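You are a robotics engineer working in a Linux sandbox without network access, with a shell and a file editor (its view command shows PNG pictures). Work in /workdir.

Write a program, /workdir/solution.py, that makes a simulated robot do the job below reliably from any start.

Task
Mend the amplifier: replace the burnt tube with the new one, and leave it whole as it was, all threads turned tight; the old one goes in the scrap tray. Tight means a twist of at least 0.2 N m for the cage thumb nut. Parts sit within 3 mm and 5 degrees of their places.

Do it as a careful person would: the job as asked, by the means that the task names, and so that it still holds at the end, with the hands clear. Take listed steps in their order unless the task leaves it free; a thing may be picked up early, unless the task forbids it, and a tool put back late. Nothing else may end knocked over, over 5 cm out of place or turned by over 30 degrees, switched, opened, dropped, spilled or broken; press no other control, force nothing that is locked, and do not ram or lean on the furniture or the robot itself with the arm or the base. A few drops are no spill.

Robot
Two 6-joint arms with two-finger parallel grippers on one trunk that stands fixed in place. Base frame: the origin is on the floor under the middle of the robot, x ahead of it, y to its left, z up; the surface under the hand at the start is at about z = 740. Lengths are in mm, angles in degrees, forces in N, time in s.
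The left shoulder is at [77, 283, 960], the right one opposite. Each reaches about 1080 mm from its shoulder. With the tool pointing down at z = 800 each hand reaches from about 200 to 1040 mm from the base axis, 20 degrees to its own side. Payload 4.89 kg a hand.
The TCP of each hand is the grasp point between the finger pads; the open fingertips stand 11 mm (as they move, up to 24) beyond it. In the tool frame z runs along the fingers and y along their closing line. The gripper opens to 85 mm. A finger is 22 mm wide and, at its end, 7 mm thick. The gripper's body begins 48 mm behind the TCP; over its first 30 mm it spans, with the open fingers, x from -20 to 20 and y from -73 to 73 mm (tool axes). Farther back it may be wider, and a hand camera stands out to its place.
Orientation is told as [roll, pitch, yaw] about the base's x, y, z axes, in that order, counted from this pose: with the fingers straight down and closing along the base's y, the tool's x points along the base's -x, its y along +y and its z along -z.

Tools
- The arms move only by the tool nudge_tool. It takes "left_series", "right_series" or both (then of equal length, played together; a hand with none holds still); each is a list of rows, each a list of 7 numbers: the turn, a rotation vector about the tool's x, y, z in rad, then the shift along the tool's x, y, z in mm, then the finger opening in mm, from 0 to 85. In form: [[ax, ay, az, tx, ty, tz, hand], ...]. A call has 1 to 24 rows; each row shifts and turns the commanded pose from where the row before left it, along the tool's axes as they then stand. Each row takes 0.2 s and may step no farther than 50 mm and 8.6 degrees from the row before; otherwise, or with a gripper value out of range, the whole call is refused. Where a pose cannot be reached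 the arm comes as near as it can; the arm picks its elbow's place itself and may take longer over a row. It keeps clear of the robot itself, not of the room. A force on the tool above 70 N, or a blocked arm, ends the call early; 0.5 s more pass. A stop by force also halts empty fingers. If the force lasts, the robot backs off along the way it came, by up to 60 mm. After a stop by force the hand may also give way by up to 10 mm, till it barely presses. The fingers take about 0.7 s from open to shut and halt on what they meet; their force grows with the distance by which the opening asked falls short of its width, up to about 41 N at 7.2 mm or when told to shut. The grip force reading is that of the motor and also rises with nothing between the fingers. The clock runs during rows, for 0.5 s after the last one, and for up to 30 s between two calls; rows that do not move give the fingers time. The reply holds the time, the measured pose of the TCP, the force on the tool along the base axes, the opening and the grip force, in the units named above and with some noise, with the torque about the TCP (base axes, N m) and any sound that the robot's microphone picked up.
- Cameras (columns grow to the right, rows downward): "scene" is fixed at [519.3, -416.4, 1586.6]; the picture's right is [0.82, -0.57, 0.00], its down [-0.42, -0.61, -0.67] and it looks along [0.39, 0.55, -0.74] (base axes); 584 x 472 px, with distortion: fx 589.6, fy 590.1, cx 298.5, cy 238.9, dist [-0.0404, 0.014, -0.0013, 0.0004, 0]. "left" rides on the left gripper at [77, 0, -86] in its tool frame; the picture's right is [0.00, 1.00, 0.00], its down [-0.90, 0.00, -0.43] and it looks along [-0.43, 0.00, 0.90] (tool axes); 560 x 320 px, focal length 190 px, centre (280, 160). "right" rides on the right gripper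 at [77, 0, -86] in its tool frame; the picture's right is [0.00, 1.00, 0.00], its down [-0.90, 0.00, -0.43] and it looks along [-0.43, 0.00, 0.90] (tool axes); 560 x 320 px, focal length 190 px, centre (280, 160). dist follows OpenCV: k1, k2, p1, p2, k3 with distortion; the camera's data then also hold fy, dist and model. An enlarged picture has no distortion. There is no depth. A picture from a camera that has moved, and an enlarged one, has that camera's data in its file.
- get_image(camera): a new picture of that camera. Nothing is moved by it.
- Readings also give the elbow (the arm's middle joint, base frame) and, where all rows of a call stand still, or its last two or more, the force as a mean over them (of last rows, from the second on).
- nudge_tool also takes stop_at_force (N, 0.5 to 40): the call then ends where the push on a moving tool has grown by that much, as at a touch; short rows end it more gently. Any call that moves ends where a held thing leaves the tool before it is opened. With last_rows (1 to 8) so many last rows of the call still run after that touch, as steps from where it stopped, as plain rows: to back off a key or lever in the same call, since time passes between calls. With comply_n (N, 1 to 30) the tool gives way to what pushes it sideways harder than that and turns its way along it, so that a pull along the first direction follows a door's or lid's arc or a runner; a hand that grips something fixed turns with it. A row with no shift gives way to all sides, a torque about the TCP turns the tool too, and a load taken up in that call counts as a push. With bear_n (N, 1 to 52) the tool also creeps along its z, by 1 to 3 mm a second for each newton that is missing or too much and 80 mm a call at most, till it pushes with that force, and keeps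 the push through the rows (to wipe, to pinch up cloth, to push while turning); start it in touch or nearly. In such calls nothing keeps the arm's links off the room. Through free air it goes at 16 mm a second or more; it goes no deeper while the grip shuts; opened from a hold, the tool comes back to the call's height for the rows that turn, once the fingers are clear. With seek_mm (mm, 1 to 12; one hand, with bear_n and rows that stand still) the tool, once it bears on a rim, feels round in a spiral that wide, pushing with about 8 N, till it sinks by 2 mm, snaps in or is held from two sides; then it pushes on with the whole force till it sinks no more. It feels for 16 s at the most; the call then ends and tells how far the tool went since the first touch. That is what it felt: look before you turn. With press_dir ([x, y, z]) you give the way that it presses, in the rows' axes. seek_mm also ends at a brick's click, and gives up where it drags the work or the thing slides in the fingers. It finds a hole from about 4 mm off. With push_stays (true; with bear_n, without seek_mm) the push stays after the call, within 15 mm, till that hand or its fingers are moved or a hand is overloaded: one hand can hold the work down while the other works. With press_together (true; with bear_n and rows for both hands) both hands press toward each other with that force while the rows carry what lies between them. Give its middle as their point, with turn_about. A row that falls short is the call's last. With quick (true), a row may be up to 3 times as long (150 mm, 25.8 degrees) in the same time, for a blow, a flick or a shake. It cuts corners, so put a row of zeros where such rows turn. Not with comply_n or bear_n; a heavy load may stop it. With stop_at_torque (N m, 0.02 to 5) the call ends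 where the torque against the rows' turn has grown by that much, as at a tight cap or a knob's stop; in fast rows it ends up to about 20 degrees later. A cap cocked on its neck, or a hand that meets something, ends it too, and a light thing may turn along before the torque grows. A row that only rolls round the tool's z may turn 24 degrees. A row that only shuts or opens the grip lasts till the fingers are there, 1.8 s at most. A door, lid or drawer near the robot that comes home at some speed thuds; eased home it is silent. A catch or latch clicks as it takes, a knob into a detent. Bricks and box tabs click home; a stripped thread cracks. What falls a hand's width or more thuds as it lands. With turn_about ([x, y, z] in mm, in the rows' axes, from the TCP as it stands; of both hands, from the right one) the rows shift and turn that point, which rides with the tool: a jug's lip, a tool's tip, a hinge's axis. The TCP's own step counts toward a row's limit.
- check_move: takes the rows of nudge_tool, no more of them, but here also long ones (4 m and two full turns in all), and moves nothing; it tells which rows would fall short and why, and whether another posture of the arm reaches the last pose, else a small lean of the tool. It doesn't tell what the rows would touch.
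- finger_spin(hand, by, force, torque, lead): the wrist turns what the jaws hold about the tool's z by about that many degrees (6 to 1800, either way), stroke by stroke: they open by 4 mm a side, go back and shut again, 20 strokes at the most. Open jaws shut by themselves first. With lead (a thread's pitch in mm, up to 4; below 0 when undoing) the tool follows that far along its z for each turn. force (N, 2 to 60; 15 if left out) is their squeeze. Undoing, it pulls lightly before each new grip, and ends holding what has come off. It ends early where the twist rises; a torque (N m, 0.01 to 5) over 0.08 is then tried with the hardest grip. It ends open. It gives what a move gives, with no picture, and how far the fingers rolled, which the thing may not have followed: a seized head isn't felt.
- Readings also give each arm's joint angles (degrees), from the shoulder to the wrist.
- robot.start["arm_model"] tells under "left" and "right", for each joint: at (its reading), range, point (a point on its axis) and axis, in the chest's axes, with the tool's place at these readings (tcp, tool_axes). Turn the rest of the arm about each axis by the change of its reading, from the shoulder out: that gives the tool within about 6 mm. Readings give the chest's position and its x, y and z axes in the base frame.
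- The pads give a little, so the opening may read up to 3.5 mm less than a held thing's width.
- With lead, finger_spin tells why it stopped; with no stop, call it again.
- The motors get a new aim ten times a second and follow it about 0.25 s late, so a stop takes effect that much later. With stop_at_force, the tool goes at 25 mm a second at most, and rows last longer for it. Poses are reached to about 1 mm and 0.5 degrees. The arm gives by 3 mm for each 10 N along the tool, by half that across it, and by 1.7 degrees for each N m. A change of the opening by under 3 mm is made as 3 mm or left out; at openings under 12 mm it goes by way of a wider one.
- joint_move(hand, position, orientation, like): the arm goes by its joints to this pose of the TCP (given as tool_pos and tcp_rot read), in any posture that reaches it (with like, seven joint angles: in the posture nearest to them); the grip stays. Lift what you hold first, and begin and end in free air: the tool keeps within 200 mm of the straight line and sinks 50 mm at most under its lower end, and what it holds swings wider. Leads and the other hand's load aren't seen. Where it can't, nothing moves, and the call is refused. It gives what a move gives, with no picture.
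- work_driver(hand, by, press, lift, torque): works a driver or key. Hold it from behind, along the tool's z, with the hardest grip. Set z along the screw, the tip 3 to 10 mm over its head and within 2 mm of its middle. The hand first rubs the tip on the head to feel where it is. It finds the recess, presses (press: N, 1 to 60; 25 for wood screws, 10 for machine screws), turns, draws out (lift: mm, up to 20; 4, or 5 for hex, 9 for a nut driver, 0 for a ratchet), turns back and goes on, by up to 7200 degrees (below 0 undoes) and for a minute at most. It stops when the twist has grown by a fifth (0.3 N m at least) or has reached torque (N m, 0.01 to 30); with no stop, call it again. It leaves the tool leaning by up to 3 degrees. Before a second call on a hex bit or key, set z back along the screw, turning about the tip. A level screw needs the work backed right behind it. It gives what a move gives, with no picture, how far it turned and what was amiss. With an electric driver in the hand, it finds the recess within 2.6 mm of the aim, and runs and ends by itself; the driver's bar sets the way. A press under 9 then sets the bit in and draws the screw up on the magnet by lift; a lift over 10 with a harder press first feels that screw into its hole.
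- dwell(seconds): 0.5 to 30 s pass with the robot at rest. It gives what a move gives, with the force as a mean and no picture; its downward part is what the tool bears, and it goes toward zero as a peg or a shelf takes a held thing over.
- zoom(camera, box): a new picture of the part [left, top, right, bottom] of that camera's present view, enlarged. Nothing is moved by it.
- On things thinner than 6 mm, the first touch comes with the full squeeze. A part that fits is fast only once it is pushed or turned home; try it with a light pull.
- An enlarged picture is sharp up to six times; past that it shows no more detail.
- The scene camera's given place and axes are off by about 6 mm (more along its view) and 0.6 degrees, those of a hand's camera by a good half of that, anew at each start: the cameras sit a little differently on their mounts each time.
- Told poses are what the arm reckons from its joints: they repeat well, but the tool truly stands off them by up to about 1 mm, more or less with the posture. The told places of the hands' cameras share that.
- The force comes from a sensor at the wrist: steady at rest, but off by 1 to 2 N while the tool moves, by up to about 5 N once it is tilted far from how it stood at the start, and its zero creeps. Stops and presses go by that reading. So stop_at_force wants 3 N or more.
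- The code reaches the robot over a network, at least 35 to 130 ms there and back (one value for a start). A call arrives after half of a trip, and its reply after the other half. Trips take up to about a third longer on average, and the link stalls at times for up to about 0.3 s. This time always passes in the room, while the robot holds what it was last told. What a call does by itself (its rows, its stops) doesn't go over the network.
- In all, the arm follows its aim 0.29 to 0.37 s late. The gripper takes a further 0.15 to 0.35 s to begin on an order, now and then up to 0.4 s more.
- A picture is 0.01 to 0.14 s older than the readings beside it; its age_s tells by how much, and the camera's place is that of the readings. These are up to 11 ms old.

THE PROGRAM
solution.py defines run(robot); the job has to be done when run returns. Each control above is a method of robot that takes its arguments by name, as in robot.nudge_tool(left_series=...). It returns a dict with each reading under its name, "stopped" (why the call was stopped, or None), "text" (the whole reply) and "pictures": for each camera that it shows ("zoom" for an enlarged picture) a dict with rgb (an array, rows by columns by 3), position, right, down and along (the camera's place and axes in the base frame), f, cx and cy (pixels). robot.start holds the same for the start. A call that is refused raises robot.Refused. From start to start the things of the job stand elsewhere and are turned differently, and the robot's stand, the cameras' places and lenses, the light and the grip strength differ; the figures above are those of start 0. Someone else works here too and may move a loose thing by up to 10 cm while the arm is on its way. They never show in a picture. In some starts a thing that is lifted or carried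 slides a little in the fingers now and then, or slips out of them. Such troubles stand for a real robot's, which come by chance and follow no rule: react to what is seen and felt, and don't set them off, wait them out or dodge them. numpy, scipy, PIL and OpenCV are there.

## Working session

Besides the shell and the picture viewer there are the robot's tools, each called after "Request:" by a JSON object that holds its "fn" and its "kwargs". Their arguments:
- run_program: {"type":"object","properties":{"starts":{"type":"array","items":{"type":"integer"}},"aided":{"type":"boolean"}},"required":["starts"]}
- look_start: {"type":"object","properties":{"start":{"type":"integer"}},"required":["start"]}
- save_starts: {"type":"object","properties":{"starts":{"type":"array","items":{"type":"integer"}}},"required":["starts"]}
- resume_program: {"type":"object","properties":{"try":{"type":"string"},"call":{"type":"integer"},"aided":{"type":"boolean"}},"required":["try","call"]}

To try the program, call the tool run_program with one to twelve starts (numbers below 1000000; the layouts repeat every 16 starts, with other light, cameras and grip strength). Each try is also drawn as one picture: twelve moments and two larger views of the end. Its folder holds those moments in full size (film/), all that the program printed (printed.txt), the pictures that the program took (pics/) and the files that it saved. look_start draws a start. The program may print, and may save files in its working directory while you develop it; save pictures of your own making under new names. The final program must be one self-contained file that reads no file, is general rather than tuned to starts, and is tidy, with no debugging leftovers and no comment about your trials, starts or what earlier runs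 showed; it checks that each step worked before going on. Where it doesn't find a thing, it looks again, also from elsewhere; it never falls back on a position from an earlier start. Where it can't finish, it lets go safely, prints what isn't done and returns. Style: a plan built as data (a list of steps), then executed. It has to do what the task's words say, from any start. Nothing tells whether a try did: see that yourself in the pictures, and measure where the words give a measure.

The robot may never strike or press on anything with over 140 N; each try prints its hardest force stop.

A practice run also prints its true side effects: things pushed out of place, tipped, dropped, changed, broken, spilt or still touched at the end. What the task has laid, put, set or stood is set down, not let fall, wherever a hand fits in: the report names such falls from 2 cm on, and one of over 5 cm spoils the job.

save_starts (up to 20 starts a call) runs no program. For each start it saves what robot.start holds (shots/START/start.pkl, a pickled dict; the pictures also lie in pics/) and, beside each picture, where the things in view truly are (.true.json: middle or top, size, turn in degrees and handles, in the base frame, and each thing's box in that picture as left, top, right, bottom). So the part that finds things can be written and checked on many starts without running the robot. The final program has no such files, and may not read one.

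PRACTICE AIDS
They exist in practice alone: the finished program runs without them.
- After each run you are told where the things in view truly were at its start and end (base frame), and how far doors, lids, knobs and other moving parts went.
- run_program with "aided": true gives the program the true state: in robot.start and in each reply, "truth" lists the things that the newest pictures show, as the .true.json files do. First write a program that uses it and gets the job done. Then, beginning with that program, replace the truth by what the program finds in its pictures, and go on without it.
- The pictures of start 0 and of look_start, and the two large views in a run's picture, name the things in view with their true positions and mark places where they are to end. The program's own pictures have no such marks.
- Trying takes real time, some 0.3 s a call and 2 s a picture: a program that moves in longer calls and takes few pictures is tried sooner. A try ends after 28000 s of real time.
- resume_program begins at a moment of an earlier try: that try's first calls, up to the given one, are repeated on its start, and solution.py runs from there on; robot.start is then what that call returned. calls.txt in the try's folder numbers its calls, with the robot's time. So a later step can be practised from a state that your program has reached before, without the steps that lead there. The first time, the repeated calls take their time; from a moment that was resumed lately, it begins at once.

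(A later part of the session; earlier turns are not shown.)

Request:
{"fn": "run_program", "kwargs": {"starts": [1600,1601,1602,1603,1604,1605,1606,1607,1608,1609,1610,1611], "aided": false}}

```text
start 1600: the program ran to its end; ended at 769 s after 310 calls; force stops 0; side effects: none; picture: runs/029_start1600/film.png
truly, at the start (base frame, mm): black tube cage middle [870.0, 140.0, 836.0], turned -90.0 degrees; new tube middle [857.0, -138.0, 762.0], turned -41.0 degrees; red screening can middle [870.0, 140.0, 833.0], turned -90.0 degrees; cage thumb nut middle [870.0, 214.0, 879.0], turned -90.0 degrees; cage thumb nut middle [870.0, 66.0, 879.0], turned -90.0 degrees; amp scrap top [960.0, -150.0, 755.0], turned -90.0 degrees; amplifier chassis middle [895.0, 140.0, 818.0], turned -90.0 degrees
truly, at the end (base frame, mm): black tube cage middle [864.0, 140.0, 836.0], turned -90.0 degrees; new tube middle [864.0, 140.0, 829.0], turned -164.0 degrees; red screening can middle [864.0, 140.0, 833.0], turned -90.0 degrees; cage thumb nut middle [864.0, 214.0, 879.0], turned 159.0 degrees; cage thumb nut middle [864.0, 66.0, 879.0], turned 131.0 degrees; burnt tube middle [961.0, -150.0, 766.0], turned 30.0 degrees; amp scrap top [960.0, -150.0, 755.0], turned -90.0 degrees
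The amplifier is mended.

start 1601: the program ran to its end; ended at 839 s after 325 calls; force stops 0; side effects: none; picture: runs/029_start1601/film.png
truly, at the start (base frame, mm): black tube cage middle [870.0, 140.0, 836.0], turned -90.0 degrees; new tube middle [877.0, -113.0, 762.0], turned 26.0 degrees; red screening can middle [870.0, 140.0, 833.0], turned -90.0 degrees; cage thumb nut middle [870.0, 214.0, 879.0], turned -90.0 degrees; cage thumb nut middle [870.0, 66.0, 879.0], turned -90.0 degrees; amp scrap top [960.0, -150.0, 755.0], turned -90.0 degrees; amplifier chassis middle [895.0, 140.0, 818.0], turned -90.0 degrees
truly, at the end (base frame, mm): black tube cage middle [869.0, 139.0, 836.0], turned -91.0 degrees; red screening can middle [869.0, 140.0, 833.0], turned -90.0 degrees; cage thumb nut middle [869.0, 214.0, 879.0], turned -86.0 degrees; cage thumb nut middle [869.0, 66.0, 879.0], turned 60.0 degrees; burnt tube middle [961.0, -151.0, 766.0], turned 0.0 degrees; amp scrap top [960.0, -150.0, 755.0], turned -90.0 degrees
take off the cage: the cage has slipped from the fingers
tighten the left nut: the left nut has slipped from the fingers
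The amplifier is mended.

start 1602: the program ran to its end; ended at 726 s after 263 calls; force stops 0; side effects: none; picture: runs/029_start1602/film.png
truly, at the start (base frame, mm): black tube cage middle [870.0, 140.0, 836.0], turned -90.0 degrees; new tube middle [861.0, -121.0, 762.0], turned 38.0 degrees; red screening can middle [870.0, 140.0, 833.0], turned -90.0 degrees; cage thumb nut middle [870.0, 214.0, 879.0], turned -90.0 degrees; cage thumb nut middle [870.0, 66.0, 879.0], turned -90.0 degrees; amp scrap top [960.0, -150.0, 755.0], turned -90.0 degrees
truly, at the end (base frame, mm): black tube cage middle [871.0, 140.0, 836.0], turned -90.0 degrees; new tube middle [870.0, 140.0, 829.0], turned -163.0 degrees; red screening can middle [870.0, 140.0, 833.0], turned -90.0 degrees; cage thumb nut middle [870.0, 214.0, 879.0], turned -157.0 degrees; cage thumb nut middle [870.0, 66.0, 879.0], turned -161.0 degrees; burnt tube middle [962.0, -150.0, 766.0], turned 0.0 degrees; amp scrap top [960.0, -150.0, 755.0], turned -90.0 degrees
The amplifier is mended.

start 1603: the program ran to its end; ended at 759 s after 279 calls; force stops 0; side effects: none; picture: runs/029_start1603/film.png
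truly, at the start (base frame, mm): black tube cage middle [870.0, 190.0, 836.0], turned -90.0 degrees; new tube middle [829.0, 30.0, 762.0], turned -16.0 degrees; red screening can middle [870.0, 190.0, 833.0], turned -90.0 degrees; cage thumb nut middle [870.0, 264.0, 879.0], turned -90.0 degrees; cage thumb nut middle [870.0, 116.0, 879.0], turned -90.0 degrees; amp scrap top [960.0, -100.0, 755.0], turned -90.0 degrees
truly, at the end (base frame, mm): black tube cage middle [870.0, 191.0, 836.0], turned -90.0 degrees; new tube middle [870.0, 190.0, 829.0], turned 165.0 degrees; red screening can middle [870.0, 190.0, 833.0], turned -90.0 degrees; cage thumb nut middle [870.0, 264.0, 879.0], turned -154.0 degrees; cage thumb nut middle [870.0, 116.0, 879.0], turned -117.0 degrees; burnt tube middle [957.0, -100.0, 765.0], turned 0.0 degrees; amp scrap top [960.0, -100.0, 755.0], turned -90.0 degrees
undo the right nut: the right nut has slipped from the fingers
The amplifier is mended.

start 1604: the program ran to its end; ended at 706 s after 260 calls; force stops 0; side effects: none; picture: runs/029_start1604/film.png
truly, at the start (base frame, mm): black tube cage middle [870.0, 140.0, 836.0], turned -90.0 degrees; new tube middle [808.0, -19.0, 762.0], turned 80.0 degrees; red screening can middle [870.0, 140.0, 833.0], turned -90.0 degrees; cage thumb nut middle [870.0, 214.0, 879.0], turned -90.0 degrees; cage thumb nut middle [870.0, 66.0, 879.0], turned -90.0 degrees; amp scrap top [951.0, -81.0, 755.0], turned -75.0 degrees; amplifier chassis middle [895.0, 140.0, 818.0], turned -90.0 degrees
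truly, at the end (base frame, mm): black tube cage middle [871.0, 139.0, 836.0], turned -90.0 degrees; new tube middle [870.0, 139.0, 829.0], turned -160.0 degrees; red screening can middle [870.0, 139.0, 833.0], turned -90.0 degrees; cage thumb nut middle [870.0, 213.0, 879.0], turned -156.0 degrees; cage thumb nut middle [871.0, 65.0, 879.0], turned -162.0 degrees; burnt tube middle [952.0, -82.0, 766.0], turned 0.0 degrees; amp scrap top [951.0, -82.0, 755.0], turned -75.0 degrees
The amplifier is mended.

start 1605: the program ran to its end; ended at 769 s after 290 calls; force stops 0; side effects: none; picture: runs/029_start1605/film.png
truly, at the start (base frame, mm): black tube cage middle [870.0, 140.0, 836.0], turned -90.0 degrees; new tube middle [881.0, -19.0, 762.0], turned 11.0 degrees; cage thumb nut middle [870.0, 214.0, 879.0], turned -90.0 degrees; cage thumb nut middle [870.0, 66.0, 879.0], turned -90.0 degrees; amp scrap top [960.0, -150.0, 755.0], turned -90.0 degrees; amplifier chassis middle [895.0, 140.0, 818.0], turned -90.0 degrees
truly, at the end (base frame, mm): black tube cage middle [870.0, 141.0, 836.0], turned -90.0 degrees; new tube middle [870.0, 140.0, 829.0], turned 165.0 degrees; red screening can middle [870.0, 140.0, 833.0], turned -90.0 degrees; cage thumb nut middle [870.0, 214.0, 879.0], turned 145.0 degrees; cage thumb nut middle [870.0, 66.0, 879.0], turned 128.0 degrees; burnt tube middle [959.0, -152.0, 765.0], turned -150.0 degrees; amp scrap top [960.0, -150.0, 755.0], turned -90.0 degrees
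The amplifier is mended.

start 1606: the program ran to its end; ended at 726 s after 275 calls; force stops 0; side effects: none; picture: runs/029_start1606/film.png
truly, at the start (base frame, mm): black tube cage middle [870.0, 140.0, 836.0], turned -90.0 degrees; new tube middle [835.0, -17.0, 762.0], turned -33.0 degrees; cage thumb nut middle [870.0, 214.0, 879.0], turned -90.0 degrees; cage thumb nut middle [870.0, 66.0, 879.0], turned -90.0 degrees; amp scrap top [960.0, -150.0, 755.0], turned -90.0 degrees
truly, at the end (base frame, mm): black tube cage middle [870.0, 139.0, 836.0], turned -90.0 degrees; new tube middle [870.0, 140.0, 829.0], turned -165.0 degrees; red screening can middle [870.0, 140.0, 833.0], turned -90.0 degrees; cage thumb nut middle [870.0, 214.0, 879.0], turned -159.0 degrees; cage thumb nut middle [870.0, 66.0, 879.0], turned -164.0 degrees; burnt tube middle [960.0, -149.0, 766.0], turned 0.0 degrees; amp scrap top [960.0, -150.0, 755.0], turned -90.0 degrees
The amplifier is mended.

start 1607: the program ran to its end; ended at 794 s after 313 calls; force stops 0; side effects: none; picture: runs/029_start1607/film.png
truly, at the start (base frame, mm): black tube cage middle [870.0, 140.0, 836.0], turned -90.0 degrees; new tube middle [783.0, -3.0, 751.0], turned -92.0 degrees; red screening can middle [870.0, 140.0, 833.0], turned -90.0 degrees; cage thumb nut middle [870.0, 214.0, 879.0], turned -90.0 degrees; cage thumb nut middle [870.0, 66.0, 879.0], turned -90.0 degrees; amp scrap top [960.0, -150.0, 755.0], turned -90.0 degrees
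truly, at the end (base frame, mm): black tube cage middle [864.0, 140.0, 836.0], turned -90.0 degrees; new tube middle [864.0, 140.0, 829.0], turned 160.0 degrees; red screening can middle [864.0, 140.0, 833.0], turned -90.0 degrees; cage thumb nut middle [864.0, 214.0, 879.0], turned 138.0 degrees; cage thumb nut middle [864.0, 66.0, 879.0], turned -163.0 degrees; burnt tube middle [965.0, -147.0, 766.0], turned 30.0 degrees; amp scrap top [960.0, -150.0, 755.0], turned -90.0 degrees
put on the cage: the cage has slipped from the fingers
The amplifier is mended.

start 1608: the program ran to its end; ended at 702 s after 263 calls; force stops 0; side effects: none; picture: runs/029_start1608/film.png
truly, at the start (base frame, mm): black tube cage middle [870.0, 140.0, 836.0], turned -90.0 degrees; new tube middle [887.0, -112.0, 762.0], turned -55.0 degrees; red screening can middle [870.0, 140.0, 833.0], turned -90.0 degrees; cage thumb nut middle [870.0, 214.0, 879.0], turned -90.0 degrees; cage thumb nut middle [870.0, 66.0, 879.0], turned -90.0 degrees; amp scrap top [960.0, -150.0, 755.0], turned -90.0 degrees
truly, at the end (base frame, mm): black tube cage middle [869.0, 141.0, 836.0], turned -90.0 degrees; new tube middle [869.0, 140.0, 829.0], turned -156.0 degrees; red screening can middle [869.0, 140.0, 833.0], turned -90.0 degrees; cage thumb nut middle [870.0, 214.0, 879.0], turned -164.0 degrees; cage thumb nut middle [869.0, 66.0, 879.0], turned -172.0 degrees; burnt tube middle [957.0, -151.0, 765.0], turned 30.0 degrees; amp scrap top [960.0, -150.0, 755.0], turned -90.0 degrees
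The amplifier is mended.

start 1609: the program ran to its end; ended at 740 s after 280 calls; force stops 0; side effects: none; picture: runs/029_start1609/film.png
truly, at the start (base frame, mm): black tube cage middle [870.0, 140.0, 836.0], turned -90.0 degrees; new tube middle [849.0, -121.0, 762.0], turned -64.0 degrees; red screening can middle [870.0, 140.0, 833.0], turned -90.0 degrees; cage thumb nut middle [870.0, 214.0, 879.0], turned -90.0 degrees; cage thumb nut middle [870.0, 66.0, 879.0], turned -90.0 degrees; amp scrap top [932.0, -85.0, 755.0], turned -84.0 degrees
truly, at the end (base frame, mm): black tube cage middle [870.0, 139.0, 836.0], turned -90.0 degrees; new tube middle [870.0, 140.0, 829.0], turned 157.0 degrees; red screening can middle [870.0, 140.0, 833.0], turned -90.0 degrees; cage thumb nut middle [870.0, 214.0, 879.0], turned -158.0 degrees; cage thumb nut middle [870.0, 66.0, 879.0], turned -173.0 degrees; burnt tube middle [933.0, -84.0, 766.0], turned 0.0 degrees; amp scrap top [932.0, -85.0, 755.0], turned -84.0 degrees
The amplifier is mended.

start 1610: the program ran to its end; ended at 787 s after 300 calls; force stops 0; side effects: none; picture: runs/029_start1610/film.png
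truly, at the start (base frame, mm): black tube cage middle [870.0, 140.0, 836.0], turned -90.0 degrees; new tube middle [819.0, -34.0, 762.0], turned -10.0 degrees; red screening can middle [870.0, 140.0, 833.0], turned -90.0 degrees; cage thumb nut middle [870.0, 214.0, 879.0], turned -90.0 degrees; cage thumb nut middle [870.0, 66.0, 879.0], turned -90.0 degrees; amp scrap top [960.0, -150.0, 755.0], turned -90.0 degrees
truly, at the end (base frame, mm): black tube cage middle [864.0, 140.0, 836.0], turned -90.0 degrees; new tube middle [864.0, 140.0, 829.0], turned -154.0 degrees; red screening can middle [864.0, 140.0, 833.0], turned -90.0 degrees; cage thumb nut middle [864.0, 214.0, 879.0], turned 146.0 degrees; cage thumb nut middle [864.0, 66.0, 879.0], turned -173.0 degrees; burnt tube middle [960.0, -151.0, 766.0], turned 0.0 degrees; amp scrap top [960.0, -151.0, 755.0], turned -90.0 degrees
The amplifier is mended.

start 1611: the program ran to its end; ended at 731 s after 265 calls; force stops 0; side effects: none; picture: runs/029_start1611/film.png
truly, at the start (base frame, mm): black tube cage middle [870.0, 140.0, 836.0], turned -90.0 degrees; new tube middle [883.0, -85.0, 762.0], turned 109.0 degrees; cage thumb nut middle [870.0, 214.0, 879.0], turned -90.0 degrees; cage thumb nut middle [870.0, 66.0, 879.0], turned -90.0 degrees; amp scrap top [960.0, -150.0, 755.0], turned -90.0 degrees
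truly, at the end (base frame, mm): black tube cage middle [869.0, 140.0, 836.0], turned -90.0 degrees; new tube middle [870.0, 140.0, 829.0], turned -75.0 degrees; red screening can middle [870.0, 140.0, 833.0], turned -90.0 degrees; cage thumb nut middle [870.0, 214.0, 879.0], turned -158.0 degrees; cage thumb nut middle [870.0, 66.0, 879.0], turned -171.0 degrees; burnt tube middle [959.0, -151.0, 766.0], turned -1.0 degrees; amp scrap top [960.0, -150.0, 755.0], turned -90.0 degrees
The amplifier is mended.
```

```bash
cd /workdir && cmp solution.py final_v1.py && echo same; wc solution.py; ls runs | tail -14; ls runs/029_start1600
```

```text
same
 1498  8456 71923 solution.py
028_start38
028_start39
029_start1600
029_start1601
029_start1602
029_start1603
029_start1604
029_start1605
029_start1606
029_start1607
029_start1608
029_start1609
029_start1610
029_start1611
calls.txt
film
film.png
pics
printed.txt
solution.py
```

View /workdir/runs/029_start1601/film.png

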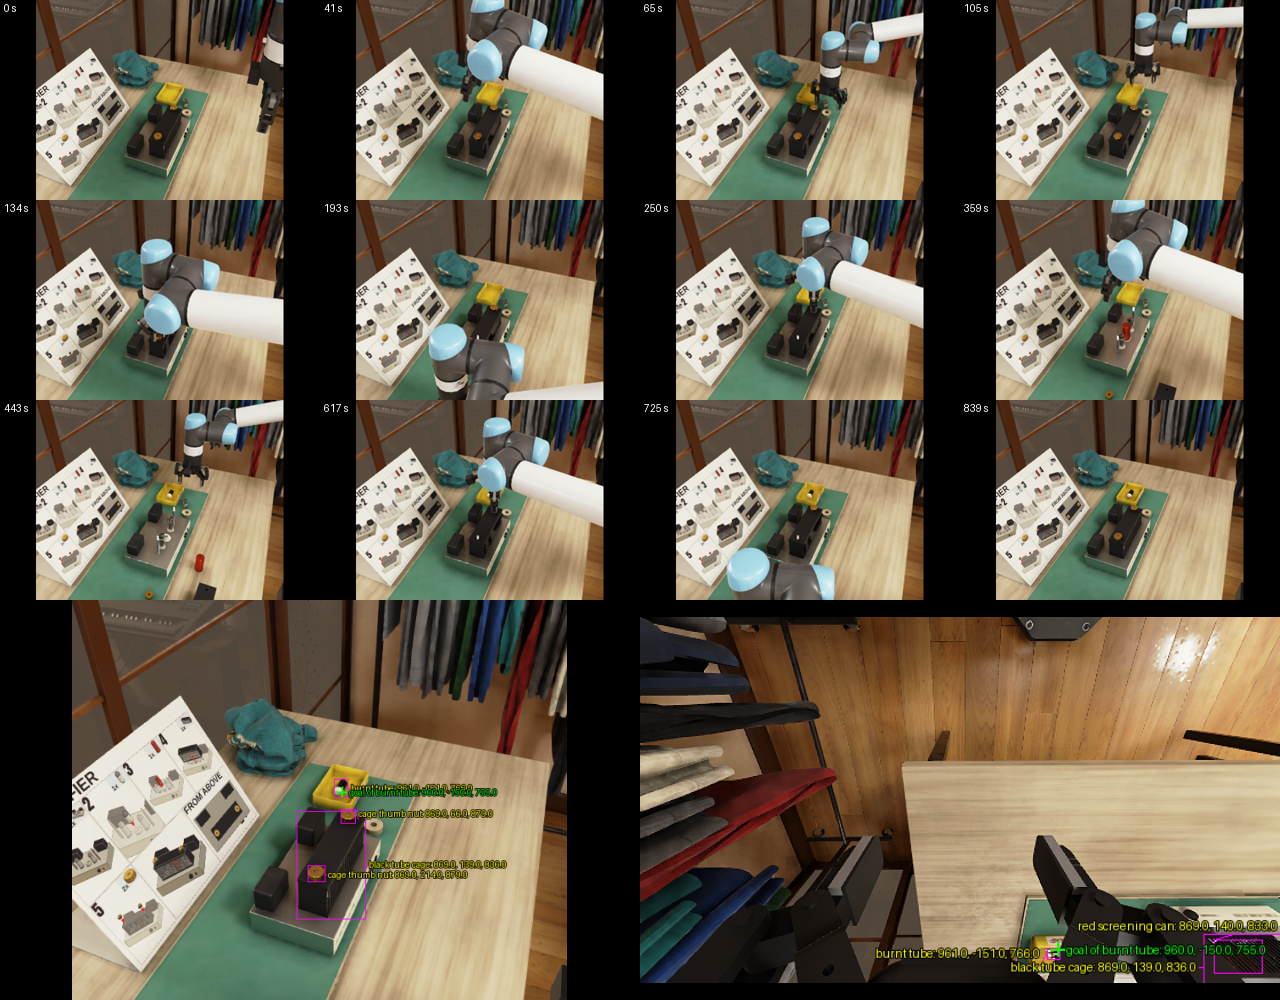

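View /workdir/runs/029_start1600/film.png

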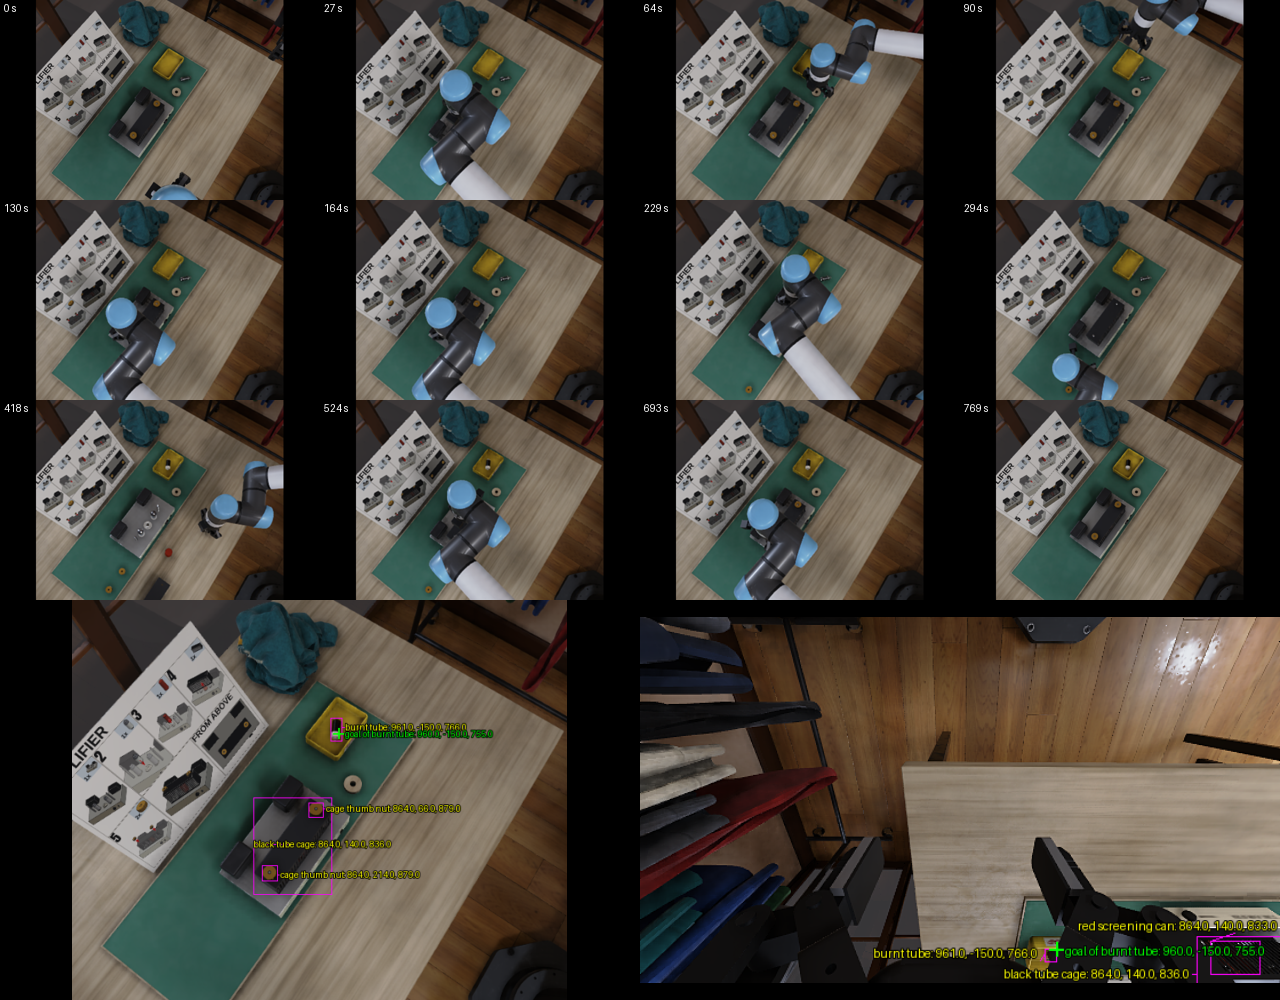

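```bash
cd /workdir && for d in runs/029_start16*; do echo "== $d $(cmp $d/solution.py solution.py && echo same)"; cat $d/printed.txt | head -40; done | cut -c1-200 | head -230
```

```text
== runs/029_start1600 same
The amplifier is mended.
== runs/029_start1601 same
take off the cage: the cage has slipped from the fingers
tighten the left nut: the left nut has slipped from the fingers
The amplifier is mended.
== runs/029_start1602 same
The amplifier is mended.
== runs/029_start1603 same
undo the right nut: the right nut has slipped from the fingers
The amplifier is mended.
== runs/029_start1604 same
The amplifier is mended.
== runs/029_start1605 same
The amplifier is mended.
== runs/029_start1606 same
The amplifier is mended.
== runs/029_start1607 same
put on the cage: the cage has slipped from the fingers
The amplifier is mended.
== runs/029_start1608 same
The amplifier is mended.
== runs/029_start1609 same
The amplifier is mended.
== runs/029_start1610 same
The amplifier is mended.
== runs/029_start1611 same
The amplifier is mended.
```

```bash
cd /workdir && grep -nE "open\(|truth|pickle|imwrite|\.save\(|FAULT|start [0-9]|debug|TODO" solution.py; echo ---; sed -n 1,40p solution.py; echo ...; tail -90 solution.py
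```

```text
---
"""Mend the tube amplifier.

The left hand undoes the two thumb nuts, lifts off cage and screening can, pulls the burnt
tube, plugs in the new one and puts everything back. The right hand brings the burnt tube to
the scrap tray and the new one to a clear spot on the table, where the hands pass tubes on.

Lengths are in mm, angles in degrees, forces in N, places in the robot's base frame.
"""
import itertools
from contextlib import suppress
from dataclasses import dataclass

import cv2
import numpy as np
from scipy import ndimage, optimize
from scipy.spatial.transform import Rotation

UP = np.array([0.0, 0.0, 1.0])
FINGERS_DOWN = np.diag([-1.0, 1.0, -1.0])
TABLE_HEIGHT = 740.0


class Trouble(Exception):
    """A step did not work out."""


class NoRoom(Trouble):
    """A hand cannot get to where it is wanted."""


class NotSeen(Trouble):
    """A thing does not show in a hand's camera."""


# ---------------------------------------------------------------------------- geometry

def turned(roll=0.0, pitch=0.0, yaw=0.0):
    return Rotation.from_euler("xyz", [roll, pitch, yaw], degrees=True).as_matrix()


...
    bench.release(arm)


def screw_on_nut(bench, name):
    arm, nut = bench.use(bench.left), bench.things[name]
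    undo_nut(bench, name)    # where an attempt has left it jammed
    bench.pick_upright(arm, nut)
    first = stroke_middle(arm, nut.home) + STROKE / 2
    bench.feel_in(arm, nut.home + THREAD_LENGTH * UP, attitude(first), 18, 6.7, 1.1, 1.2)
    centre = arm.pose[0] + arm.pose[1] @ arm.hold.middle
    if centre[2] < nut.home[2] + THREAD_LENGTH / 3:    # it has dropped past the thread
        bench.lift_off(arm)
        bench.park(arm)
        bench.lay_on_edge(arm, nut)
        raise Trouble(f"the {name} was upside down")
    bench.mark_fitted(nut)
    bottom = nut.home[2] + fingertip_reach(NUT.width) - NUT.depths[0]
    arm.regrip(NUT.width + NUT.margin, 0, np.array([*centre[:2], bottom + THREAD_LENGTH]))
    depth, twist = 0.0, 0.0
    for _ in range(20):
        push, step = arm.read("force"), 23.5 if depth < THREAD_LENGTH - 1.5 else 8.0
        if arm.spin(STROKE, step, stop_at_torque=0.12):
            for _ in range(10):
                twist = max(twist, arm.read("ft_torque")[2])
                if twist < TIGHT:
                    arm.spin(1.0)
        swept = first - angles_of(arm.aim[1])[2]
        depth += THREAD_PITCH * swept / 360
        if twist >= TIGHT:
            break
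        pushes = push, arm.read("force")
        next_stroke(bench, arm, -swept, bottom + max(THREAD_LENGTH - depth, 0), pushes)
    if twist < TIGHT_ENOUGH or depth < THREAD_LENGTH - 1:
        raise Trouble(f"the {name} does not come tight on the cage")
    bench.release(arm)


def withdraw(bench):
    for arm in (bench.left, bench.right):
        bench.rest(arm)


PLAN = [
    ("measure the amplifier", measure_amplifier),
    ("note the edges of the chassis", follow_amplifier),
    ("find the tray and the new tube", survey_supplies),
    ("undo the left nut", undo_nut, "left nut"),
    ("undo the right nut", undo_nut, "right nut"),
    ("take off the cage", take_off, "cage"),
    ("take off the screening can", take_off, "can"),
    ("pull the burnt tube", take_off, "burnt tube"),
    ("lay the burnt tube in the scrap tray", scrap_burnt_tube),
    ("fetch the new tube", fetch_new_tube),
    ("check the amplifier's place", follow_amplifier),
    ("plug in the new tube", plug_in_new_tube),
    ("check the amplifier's place", follow_amplifier),
    ("put on the screening can", put_on_can),
    ("check the amplifier's place", follow_amplifier),
    ("put on the cage", put_on_cage),
    ("tighten the right nut", screw_on_nut, "right nut"),
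    ("tighten the left nut", screw_on_nut, "left nut"),
    ("withdraw the hands", withdraw),
]
ATTEMPTS = 10


def carry_out(robot, bench, what, action, *arguments):
    """Tries one step a few times and tells whether it got done."""
    for attempt in range(ATTEMPTS):
        bench.setbacks = attempt
        try:
            if attempt and action not in (measure_amplifier, withdraw):
                bench.gather()
                follow_amplifier(bench)
            action(bench, *arguments)
            return True
        except (Trouble, robot.Refused) as trouble:
            print(f"{what}: {trouble}")
            bench.let_go()
    return False


def run(robot):
    bench = Bench(robot)
    for number, step in enumerate(PLAN):
        if not carry_out(robot, bench, *step):
            print("Not done:", "; ".join(what for what, *_ in PLAN[number:]))
            carry_out(robot, bench, *PLAN[-1])
            return
    print("The amplifier is mended.")
```

```bash
cd /workdir && wc -l src/*.py && cat src/c_arm.py src/d_things.py
```

```text
  132 src/a_head.py
  148 src/b_vision.py
  205 src/c_arm.py
  134 src/d_things.py
  631 src/e_bench.py
  248 src/f_steps.py
 1498 total


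# ---------------------------------------------------------------------------- one arm

class Arm:
    """Moves one arm, feels with it and looks through its camera."""

    CAMERA = np.array([77.0, 0.0, -86.0])
    JOINTS = [0, 1, 3, 4, 5, 6]

    def __init__(self, robot, hand):
        self.robot, self.hand, self.reading = robot, hand, robot.start
        self.aim, self.opening = self.pose, 85.0
        self.hold, self.dropped, self.snapped = None, False, False
        self.mount, self.gains = np.zeros(6), np.ones(3)
        self.first_picture, self.first_axes = robot.start["pictures"][hand], self.pose[1]
        model = robot.start["arm_model"][hand]
        chest, origin = np.array(robot.start["chest axes"]).T, robot.start["chest position"]
        self.rest, self.limits = (np.array(model[key])[self.JOINTS] for key in ("at", "range"))
        self.hinges = np.array(model["point"])[self.JOINTS] @ chest.T + origin
        self.spindles = np.array(model["axis"])[self.JOINTS] @ chest.T
        self.rest_pose = (chest @ model["tcp"] + origin, chest @ np.array(model["tool_axes"]).T)

    def read(self, name):
        return np.asarray(self.reading[f"{self.hand}_{name}"], float)

    @property
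    def pose(self):
        return self.read("tool_pos"), turned(*self.read("tcp_rot")) @ FINGERS_DOWN

    def joints_for(self, position, axes, bend=16.0):
        """Joint angles for a pose, or None where the elbow would be bent by less than bend."""
        joints, before = self.rest.copy(), np.inf
        joints[5] = np.clip(joints[5] + angles_of(axes)[2], -170, 170)
        for _ in range(40):
            turn, shift, hinges, spindles = np.eye(3), np.zeros(3), [], []
            for hinge, spindle, angle in zip(self.hinges, self.spindles, joints - self.rest):
                hinges.append(turn @ hinge + shift)
                spindles.append(turn @ spindle)
                own = cv2.Rodrigues(spindle * np.radians(angle))[0]
                turn, shift = turn @ own, shift + turn @ (hinge - own @ hinge)
            tool = turn @ self.rest_pose[0] + shift
            twist = cv2.Rodrigues(axes @ (turn @ self.rest_pose[1]).T)[0].ravel()
            error = np.r_[position - tool, 300 * twist]
            miss = np.linalg.norm(error)
            if miss < 0.5:
                room = np.minimum(joints - self.limits[:, 0], self.limits[:, 1] - joints)
                return joints if room.min() > 3 and joints[2] > bend else None
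            if miss > 0.98 * before:
                break
            before = miss
            slope = np.hstack([np.cross(spindles, tool - np.array(hinges)), 300 * np.array(spindles)])
            step = np.degrees(np.linalg.solve(slope @ slope.T + 30 * np.eye(6), slope @ error))
            joints = np.clip(joints + step * min(1, 20 / np.abs(step).max()), *self.limits.T)
        return None

    def reaches(self, position, axes, headroom=0.0):
        return abs(angles_of(axes)[2]) < 165 and all(
            self.joints_for(position + lift * UP, axes) is not None for lift in {headroom, 0.0})

    def play(self, rows, **stops):
        """Runs rows of nudge_tool and tells whether they were stopped."""
        for first in range(0, len(rows), 24):
            series = [[float(value) for value in row] for row in rows[first:first + 24]]
            self.reading = self.robot.nudge_tool(**{f"{self.hand}_series": series}, **stops)
            self.snapped |= any(line.startswith("heard") and "snap" in line
                                for line in self.reading["text"].split("\n"))
            self.dropped |= "left the tool" in (self.reading["stopped"] or "")
            if self.reading["stopped"] or "out of reach" in self.reading["text"]:
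                self.aim = self.pose
                return True
        return False

    def still(self):
        return [0] * 6 + [self.opening]

    def rows_to(self, poses, step):
        """Rows that lead through the poses in straight lines."""
        rows = []
        for goal in poses:
            for position, axes in between(self.aim, goal, steps_between(self.aim, goal, step)):
                here, own = self.aim
                rows.append([*Rotation.from_matrix(own.T @ axes).as_rotvec(),
                             *(own.T @ (position - here)), self.opening])
                self.aim = position, axes
        return rows

    def follow(self, poses, step=40.0):
        return self.play(self.rows_to(poses, step) + [self.still()])

    def shift(self, by, step=40.0):
        return self.follow([(self.aim[0] + by, self.aim[1])], step)

    def has_drifted(self):
        """In free air: goes on from the measured pose, if the commanded one has left it."""
        position, axes = self.pose
        off = np.linalg.norm(position - self.aim[0]), np.linalg.norm(axes - self.aim[1])
        drifted = (off[0] > 2.5 or off[1] > 0.02) and np.linalg.norm(self.read("force")) < 10
        if drifted:
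            self.aim = position, axes
        return drifted

    def settle(self, position, axes):
        """Goes to a pose in free air and takes out an error that is left."""
        if np.linalg.norm(self.aim[0] - position) > 0.01:
            self.follow([(position, axes)])
        error = self.pose[0] - position
        if np.linalg.norm(error[:2]) > 1.2:
            self.aim = position + 0.6 * error, axes
            self.follow([(position, axes)])

    def feel(self, position, force=4.0):
        """Goes slowly toward a place and tells whether it touched something on the way."""
        return self.play(self.rows_to([(position, self.aim[1])], 4.0), stop_at_force=force)

    def push_down(self, slack):
        """Pushes harder and harder, giving way to the sides, and tells whether something snapped in."""
        start = self.pose[0][2]
        while not self.snapped and start - self.aim[0][2] < 36 and start - self.pose[0][2] < 9:
            push = self.read("force") - slack
            if push[2] > 48 or self.shift(push * [0.08, 0.08, 0] - 3 * UP, 1.5):
                break
        self.shift((self.pose[0][2] - self.aim[0][2]) * UP)
        return self.snapped

    def grip(self, opening):
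        self.opening = min(opening, 85.0)
        self.play([self.still()])

    def rolling(self, angle, step):
        """Rows that roll the wrist, clockwise as seen from behind."""
        count = max(1, int(np.ceil(abs(angle) / step)))
        self.aim = self.aim[0], self.aim[1] @ turned(yaw=angle)
        return [[0, 0, np.radians(angle / count), 0, 0, 0, self.opening]] * count

    def spin(self, angle, step=23.5, **stops):
        return self.play(self.rolling(angle, step), **stops)

    def regrip(self, opening, angle, position):
        """Opens, rolls the wrist back, moves to that place and shuts again."""
        self.opening = opening
        rows = [self.still(), *self.rolling(angle, 23.5), *self.rows_to([(position, self.aim[1])], 40)]
        self.opening = 0.0
        self.play(rows + [self.still()])

    def points(self, opening):
        """The outside of the hand and of what it holds, in tool axes."""
        parts = [box_points(*box) for box in hand_boxes(self.hold.width if self.hold else opening)]
        return np.vstack(parts + ([self.hold.points] if self.hold else []))

    def view(self, picture):
        return View(picture, self.pose[1], self.mount, self.gains)

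    def preview(self, position, axes):
        """The geometry of a picture taken from that pose."""
        change = axes @ self.first_axes.T
        camera = {key: change @ self.first_picture[key] for key in ("right", "down", "along")}
        camera["position"] = position + axes @ self.CAMERA
        return View({**self.first_picture, **camera}, axes, self.mount, self.gains)

    def sees(self, position, axes, points):
        """Whether the points would show from that pose, above or between the open fingers."""
        column, row = self.preview(position, axes).project(points).T
        aside = np.abs(column - self.first_picture["cx"])
        return bool(np.all((row > 2) & (aside < 270) & (row < np.where(aside < 50, 280, 185))))

    def look(self):
        """A whole picture, with the hand itself left out."""
        view = self.view(self.robot.get_image(camera=self.hand)["pictures"][self.hand])
        position, axes = self.pose
        for low, high, spacing in hand_boxes(self.opening)[:-1]:
            corners = box_points(np.subtract(low, 6), np.add(high, 6), spacing)
            view.hide(position + corners @ axes.T)
        return view

    def zoom(self, points):
        """An enlarged picture that takes in the points."""
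        pixels = self.preview(*self.pose).project(points)
        size = np.array(np.shape(self.first_picture["rgb"])[1::-1], float)
        span = size * np.clip((np.ptp(pixels, axis=0) / size).max(), 1 / 6, 0.9)
        corner = np.clip((pixels.min(0) + pixels.max(0) - span) / 2, 0, size - span)
        box = [float(edge) for edge in (*corner, *(corner + span))]
        return self.view(self.robot.zoom(camera=self.hand, box=box)["pictures"]["zoom"])

    def balance(self, wood):
        """Sets the camera's white balance by the bare table round that place."""
        colours = self.view(self.first_picture).plan(wood, 90, 3)[1].reshape(-1, 3) / self.gains
        self.gains = np.array([155, 134, 106]) / np.median(colours[colours[:, 0] > 0], axis=0)

    def calibrate(self, sightings, marks):
        """Fits the camera's mount and fixed marks to (mark's number, view, place seen)."""
        pixels = [view.project(seen) for _, view, seen in sightings]

        def misses(guess):
            errors = [guess[:3] / 4.0, guess[3:6] / 0.5, (guess[8::3] - marks[:, 2]) / 5.0]
            for (number, view, seen), pixel in zip(sightings, pixels):
                trial = View(view.picture, view.tool_axes, guess[:6], self.gains)
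                scale = np.linalg.norm(seen - view.position) / view.picture["f"] / 0.3
                errors.append((trial.project(guess[6:].reshape(-1, 3)[number]) - pixel) * scale)
            return np.concatenate(errors)

        fit = optimize.least_squares(misses, np.r_[self.mount, marks.ravel()], loss="soft_l1",
                                     f_scale=2.0)
        self.mount = fit.x[:6]
        return fit.x[6:].reshape(-1, 3)


# ---------------------------------------------------------------------------- the things

@dataclass(frozen=True)
class Kind:
    """Size and looks of a thing in one way of resting on a level surface."""
    half: tuple              # half length and half width, less the rounding
    rounding: float
    height: float
    rise: float              # height of the point called its middle
    shade: str
    distance: float          # from which the camera measures it
    disc: tuple = None       # radius, hole and tint of a round top face, or else
    pattern: tuple = None    # its strips for fit_pattern
    least: float = 0.5       # the score that the pattern has to reach
    depths: tuple = ()       # how far past its middle the fingertips may reach, best first
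    margin: float = 12.0     # how much wider than the thing the fingers open
    plugged: bool = False    # it is a push fit in the amplifier
    places: tuple = ()       # its own parking places, (ahead, left) in the amplifier's frame
    rolls: bool = False      # it lies on its round side
    righting: tuple = None   # of a fallen thing: its upright axes, as a turn of its own

    @property
    def radius(self):
        return float(np.hypot(*self.half)) + self.rounding

    @property
    def width(self):
        return 2 * (self.half[1] + self.rounding)

    @property
    def length(self):
        return 2 * (self.half[0] + self.rounding)

    @property
    def sag(self):
        """How much lower than reckoned it may hang, once it has slid in the fingers."""
        return max(self.depths[0], 14)

    @property
    def patch(self):
        """The size of the blob that it makes in a wide picture."""
        return max(self.width, self.length - 60)

    def measure(self, view, guess, reach):
        """Middle, heading and score of such a thing as the view shows it near guess, or None."""
        if self.disc:
            fit = fit_disc(view, guess, *self.disc, reach)
            return (fit[0], 0.0, self.least) if fit and abs(fit[1] / self.disc[0] - 1) < 0.13 else None
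        grain = float(np.clip(self.radius / 100, 0.3, 0.8))
        fit = fit_pattern(view, guess, self.pattern, reach, grain)
        return fit if fit[2] > self.least else None

    def extent(self, middle, heading, margin):
        """Points that have to be in a picture of it: all round its middle, and past both ends."""
        end = (self.length / 2 + margin) * toward(heading)
        return np.vstack([ring(middle, min(self.radius, 60) + margin), middle + end, middle - end])


def outline(name, length, width, band):
    """The pattern of a plain rectangle of one shade."""
    end, side, corner = length / 2, width / 2, 2 * band
    return ((name, 0.5, corner - end, end - corner, side - band, side),
            (name, -0.5, corner - end, end - corner, side, side + band),
            (name, 0.25, -end, band - end, 0, side - corner),
            (name, -0.25, -end - band, -end, 0, side - corner),
            (name, 0.25, end - band, end, 0, side - corner),
            (name, -0.25, end, end + band, 0, side - corner))


LYING = dict(depths=(7, 5, 3), margin=8, rolls=True)
SHARED_PLACES = ((-210, -140), (-210, -40), (-210, -240), (-270, -90), (-270, -190))
CAGE_PLACES = ((-185, 230), (-250, 230), (-185, 350))

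STAND = Kind((0, 0), 20, 12, 12, "wood", 150, disc=(19.8, 6.5, (1, 0, -0.5)))
TRAY = Kind((57, 37), 8, 28, 28, "yellow", 200, pattern=outline("yellow", 130, 90, 5), least=0.45)
NUT = Kind((0, 0), 13, 13, 13, "brass", 140, disc=(12.6, 3.8, (1, 0, -0.5)), depths=(10.4, 8, 6),
           places=((-25, 290), (-25, 205), (55, 320), (55, 210)))
NUT_ON_EDGE = Kind((6.5, 12.5), 0, 25, 12.5, "brass", 140, righting=(0, 90, 0), **LYING, pattern=(
    ("brass", 0.8, -2, 6, 0, 12), ("brass", -0.8, 7.5, 11, 0, 12),               # head
    ("brass", 0.2, -6, -3, 0, 6), ("brass", -0.5, -7, -3.5, 8, 13),              # collar
    ("brass", -0.5, -11, -7.5, 0, 8), ("brass", -0.3, -2, 6, 14, 17)))
CAN = Kind((0, 0), 14, 62, 62, "red", 140, disc=(13.8, -1, (1, -1, 0)), depths=(27.5, 20, 12),
           margin=14, plugged=True, places=((-135, 40), (-220, 40), (50, 245), (50, 330)))
CAN_LYING = Kind((31, 14), 0, 28, 14, "red", 140, pattern=outline("red", 64, 28, 3),
                 righting=(0, 90, 0), **LYING)
CAGE = Kind((90, 26), 0, 73, 73, "black", 170, pattern=outline("black", 179, 51.5, 4),
            least=0.38, depths=(24.5, 18, 12), margin=24, places=CAGE_PLACES)
CAGE_ON_SIDE = Kind((90, 36.5), 0, 52, 52, "black", 170, pattern=outline("black", 179, 73, 4),
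                    least=0.38, depths=(15, 11), places=CAGE_PLACES, righting=(-90, 0, 0))
NEW_TUBE = Kind((18.5, 3), 8, 22, 11, "grey", 150, least=0.55, plugged=True, **LYING, pattern=(
    ("line", 0.25, -11.1, -9.9, 0, 8), ("line", 0.25, 9.9, 11.1, 0, 8),          # mica rings
    ("line", -0.5, -9, 9, 0, 8), ("grey", 0.3, -9, 9, 0, 5),                     # plate
    ("line", 0.2, -26, -13, 0, 6), ("grey", -0.2, -26, -13, 6.5, 11),            # pins
    ("grey", 0.3, 14, 23, 0, 8), ("grey", -0.3, -20, 24, 12, 15)))               # dome, around
BURNT_TUBE = Kind((18.5, 3), 8, 22, 11, "black", 150, plugged=True, **LYING, pattern=(
    ("black", 0.8, -18, 13, 0, 10.5), ("black", -0.5, -18, 13, 11.5, 15),        # sooted glass
    ("black", -0.3, 14.5, 22, 0, 8), ("grey", 0.2, 14.5, 23, 0, 8),              # white top
    ("line", 0.3, -27, -21.5, 0, 6)))                                            # pins


class Thing:
    """What is known of one thing. The first of its postures is the one to work with."""

    def __init__(self, name, *postures):
        self.name, self.postures, self.kind = name, postures, postures[0]
        self.middle, self.heading = None, 0.0
        self.home = None        # its middle when fitted in the amplifier
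        self.fitted = False
        self.astray = False     # it fell or sits badly, and has to be brought back first

    def block(self):
        kind = self.kind
        top = self.middle + (kind.height - kind.rise) * UP
        return Block(top, self.heading, kind.half, kind.rounding)

    def held_from(self, position, axes, width, own_axes=None):
        """How it sits in a hand that shuts on it in this pose, centring it between the fingers."""
        level = turned(yaw=self.heading)
        own_axes = axes.T @ (level if own_axes is None else own_axes)
        middle = axes.T @ (self.middle - position) * [1, 0, 1]
        shape = (self.block().points(self.kind.height) - self.middle) @ level
        return Hold(self, width, middle, own_axes, middle + shape @ own_axes.T)


@dataclass
class Hold:
    """How a thing sits in the hand, in tool axes."""
    thing: Thing
    width: float
    middle: np.ndarray
    axes: np.ndarray
    points: np.ndarray
```

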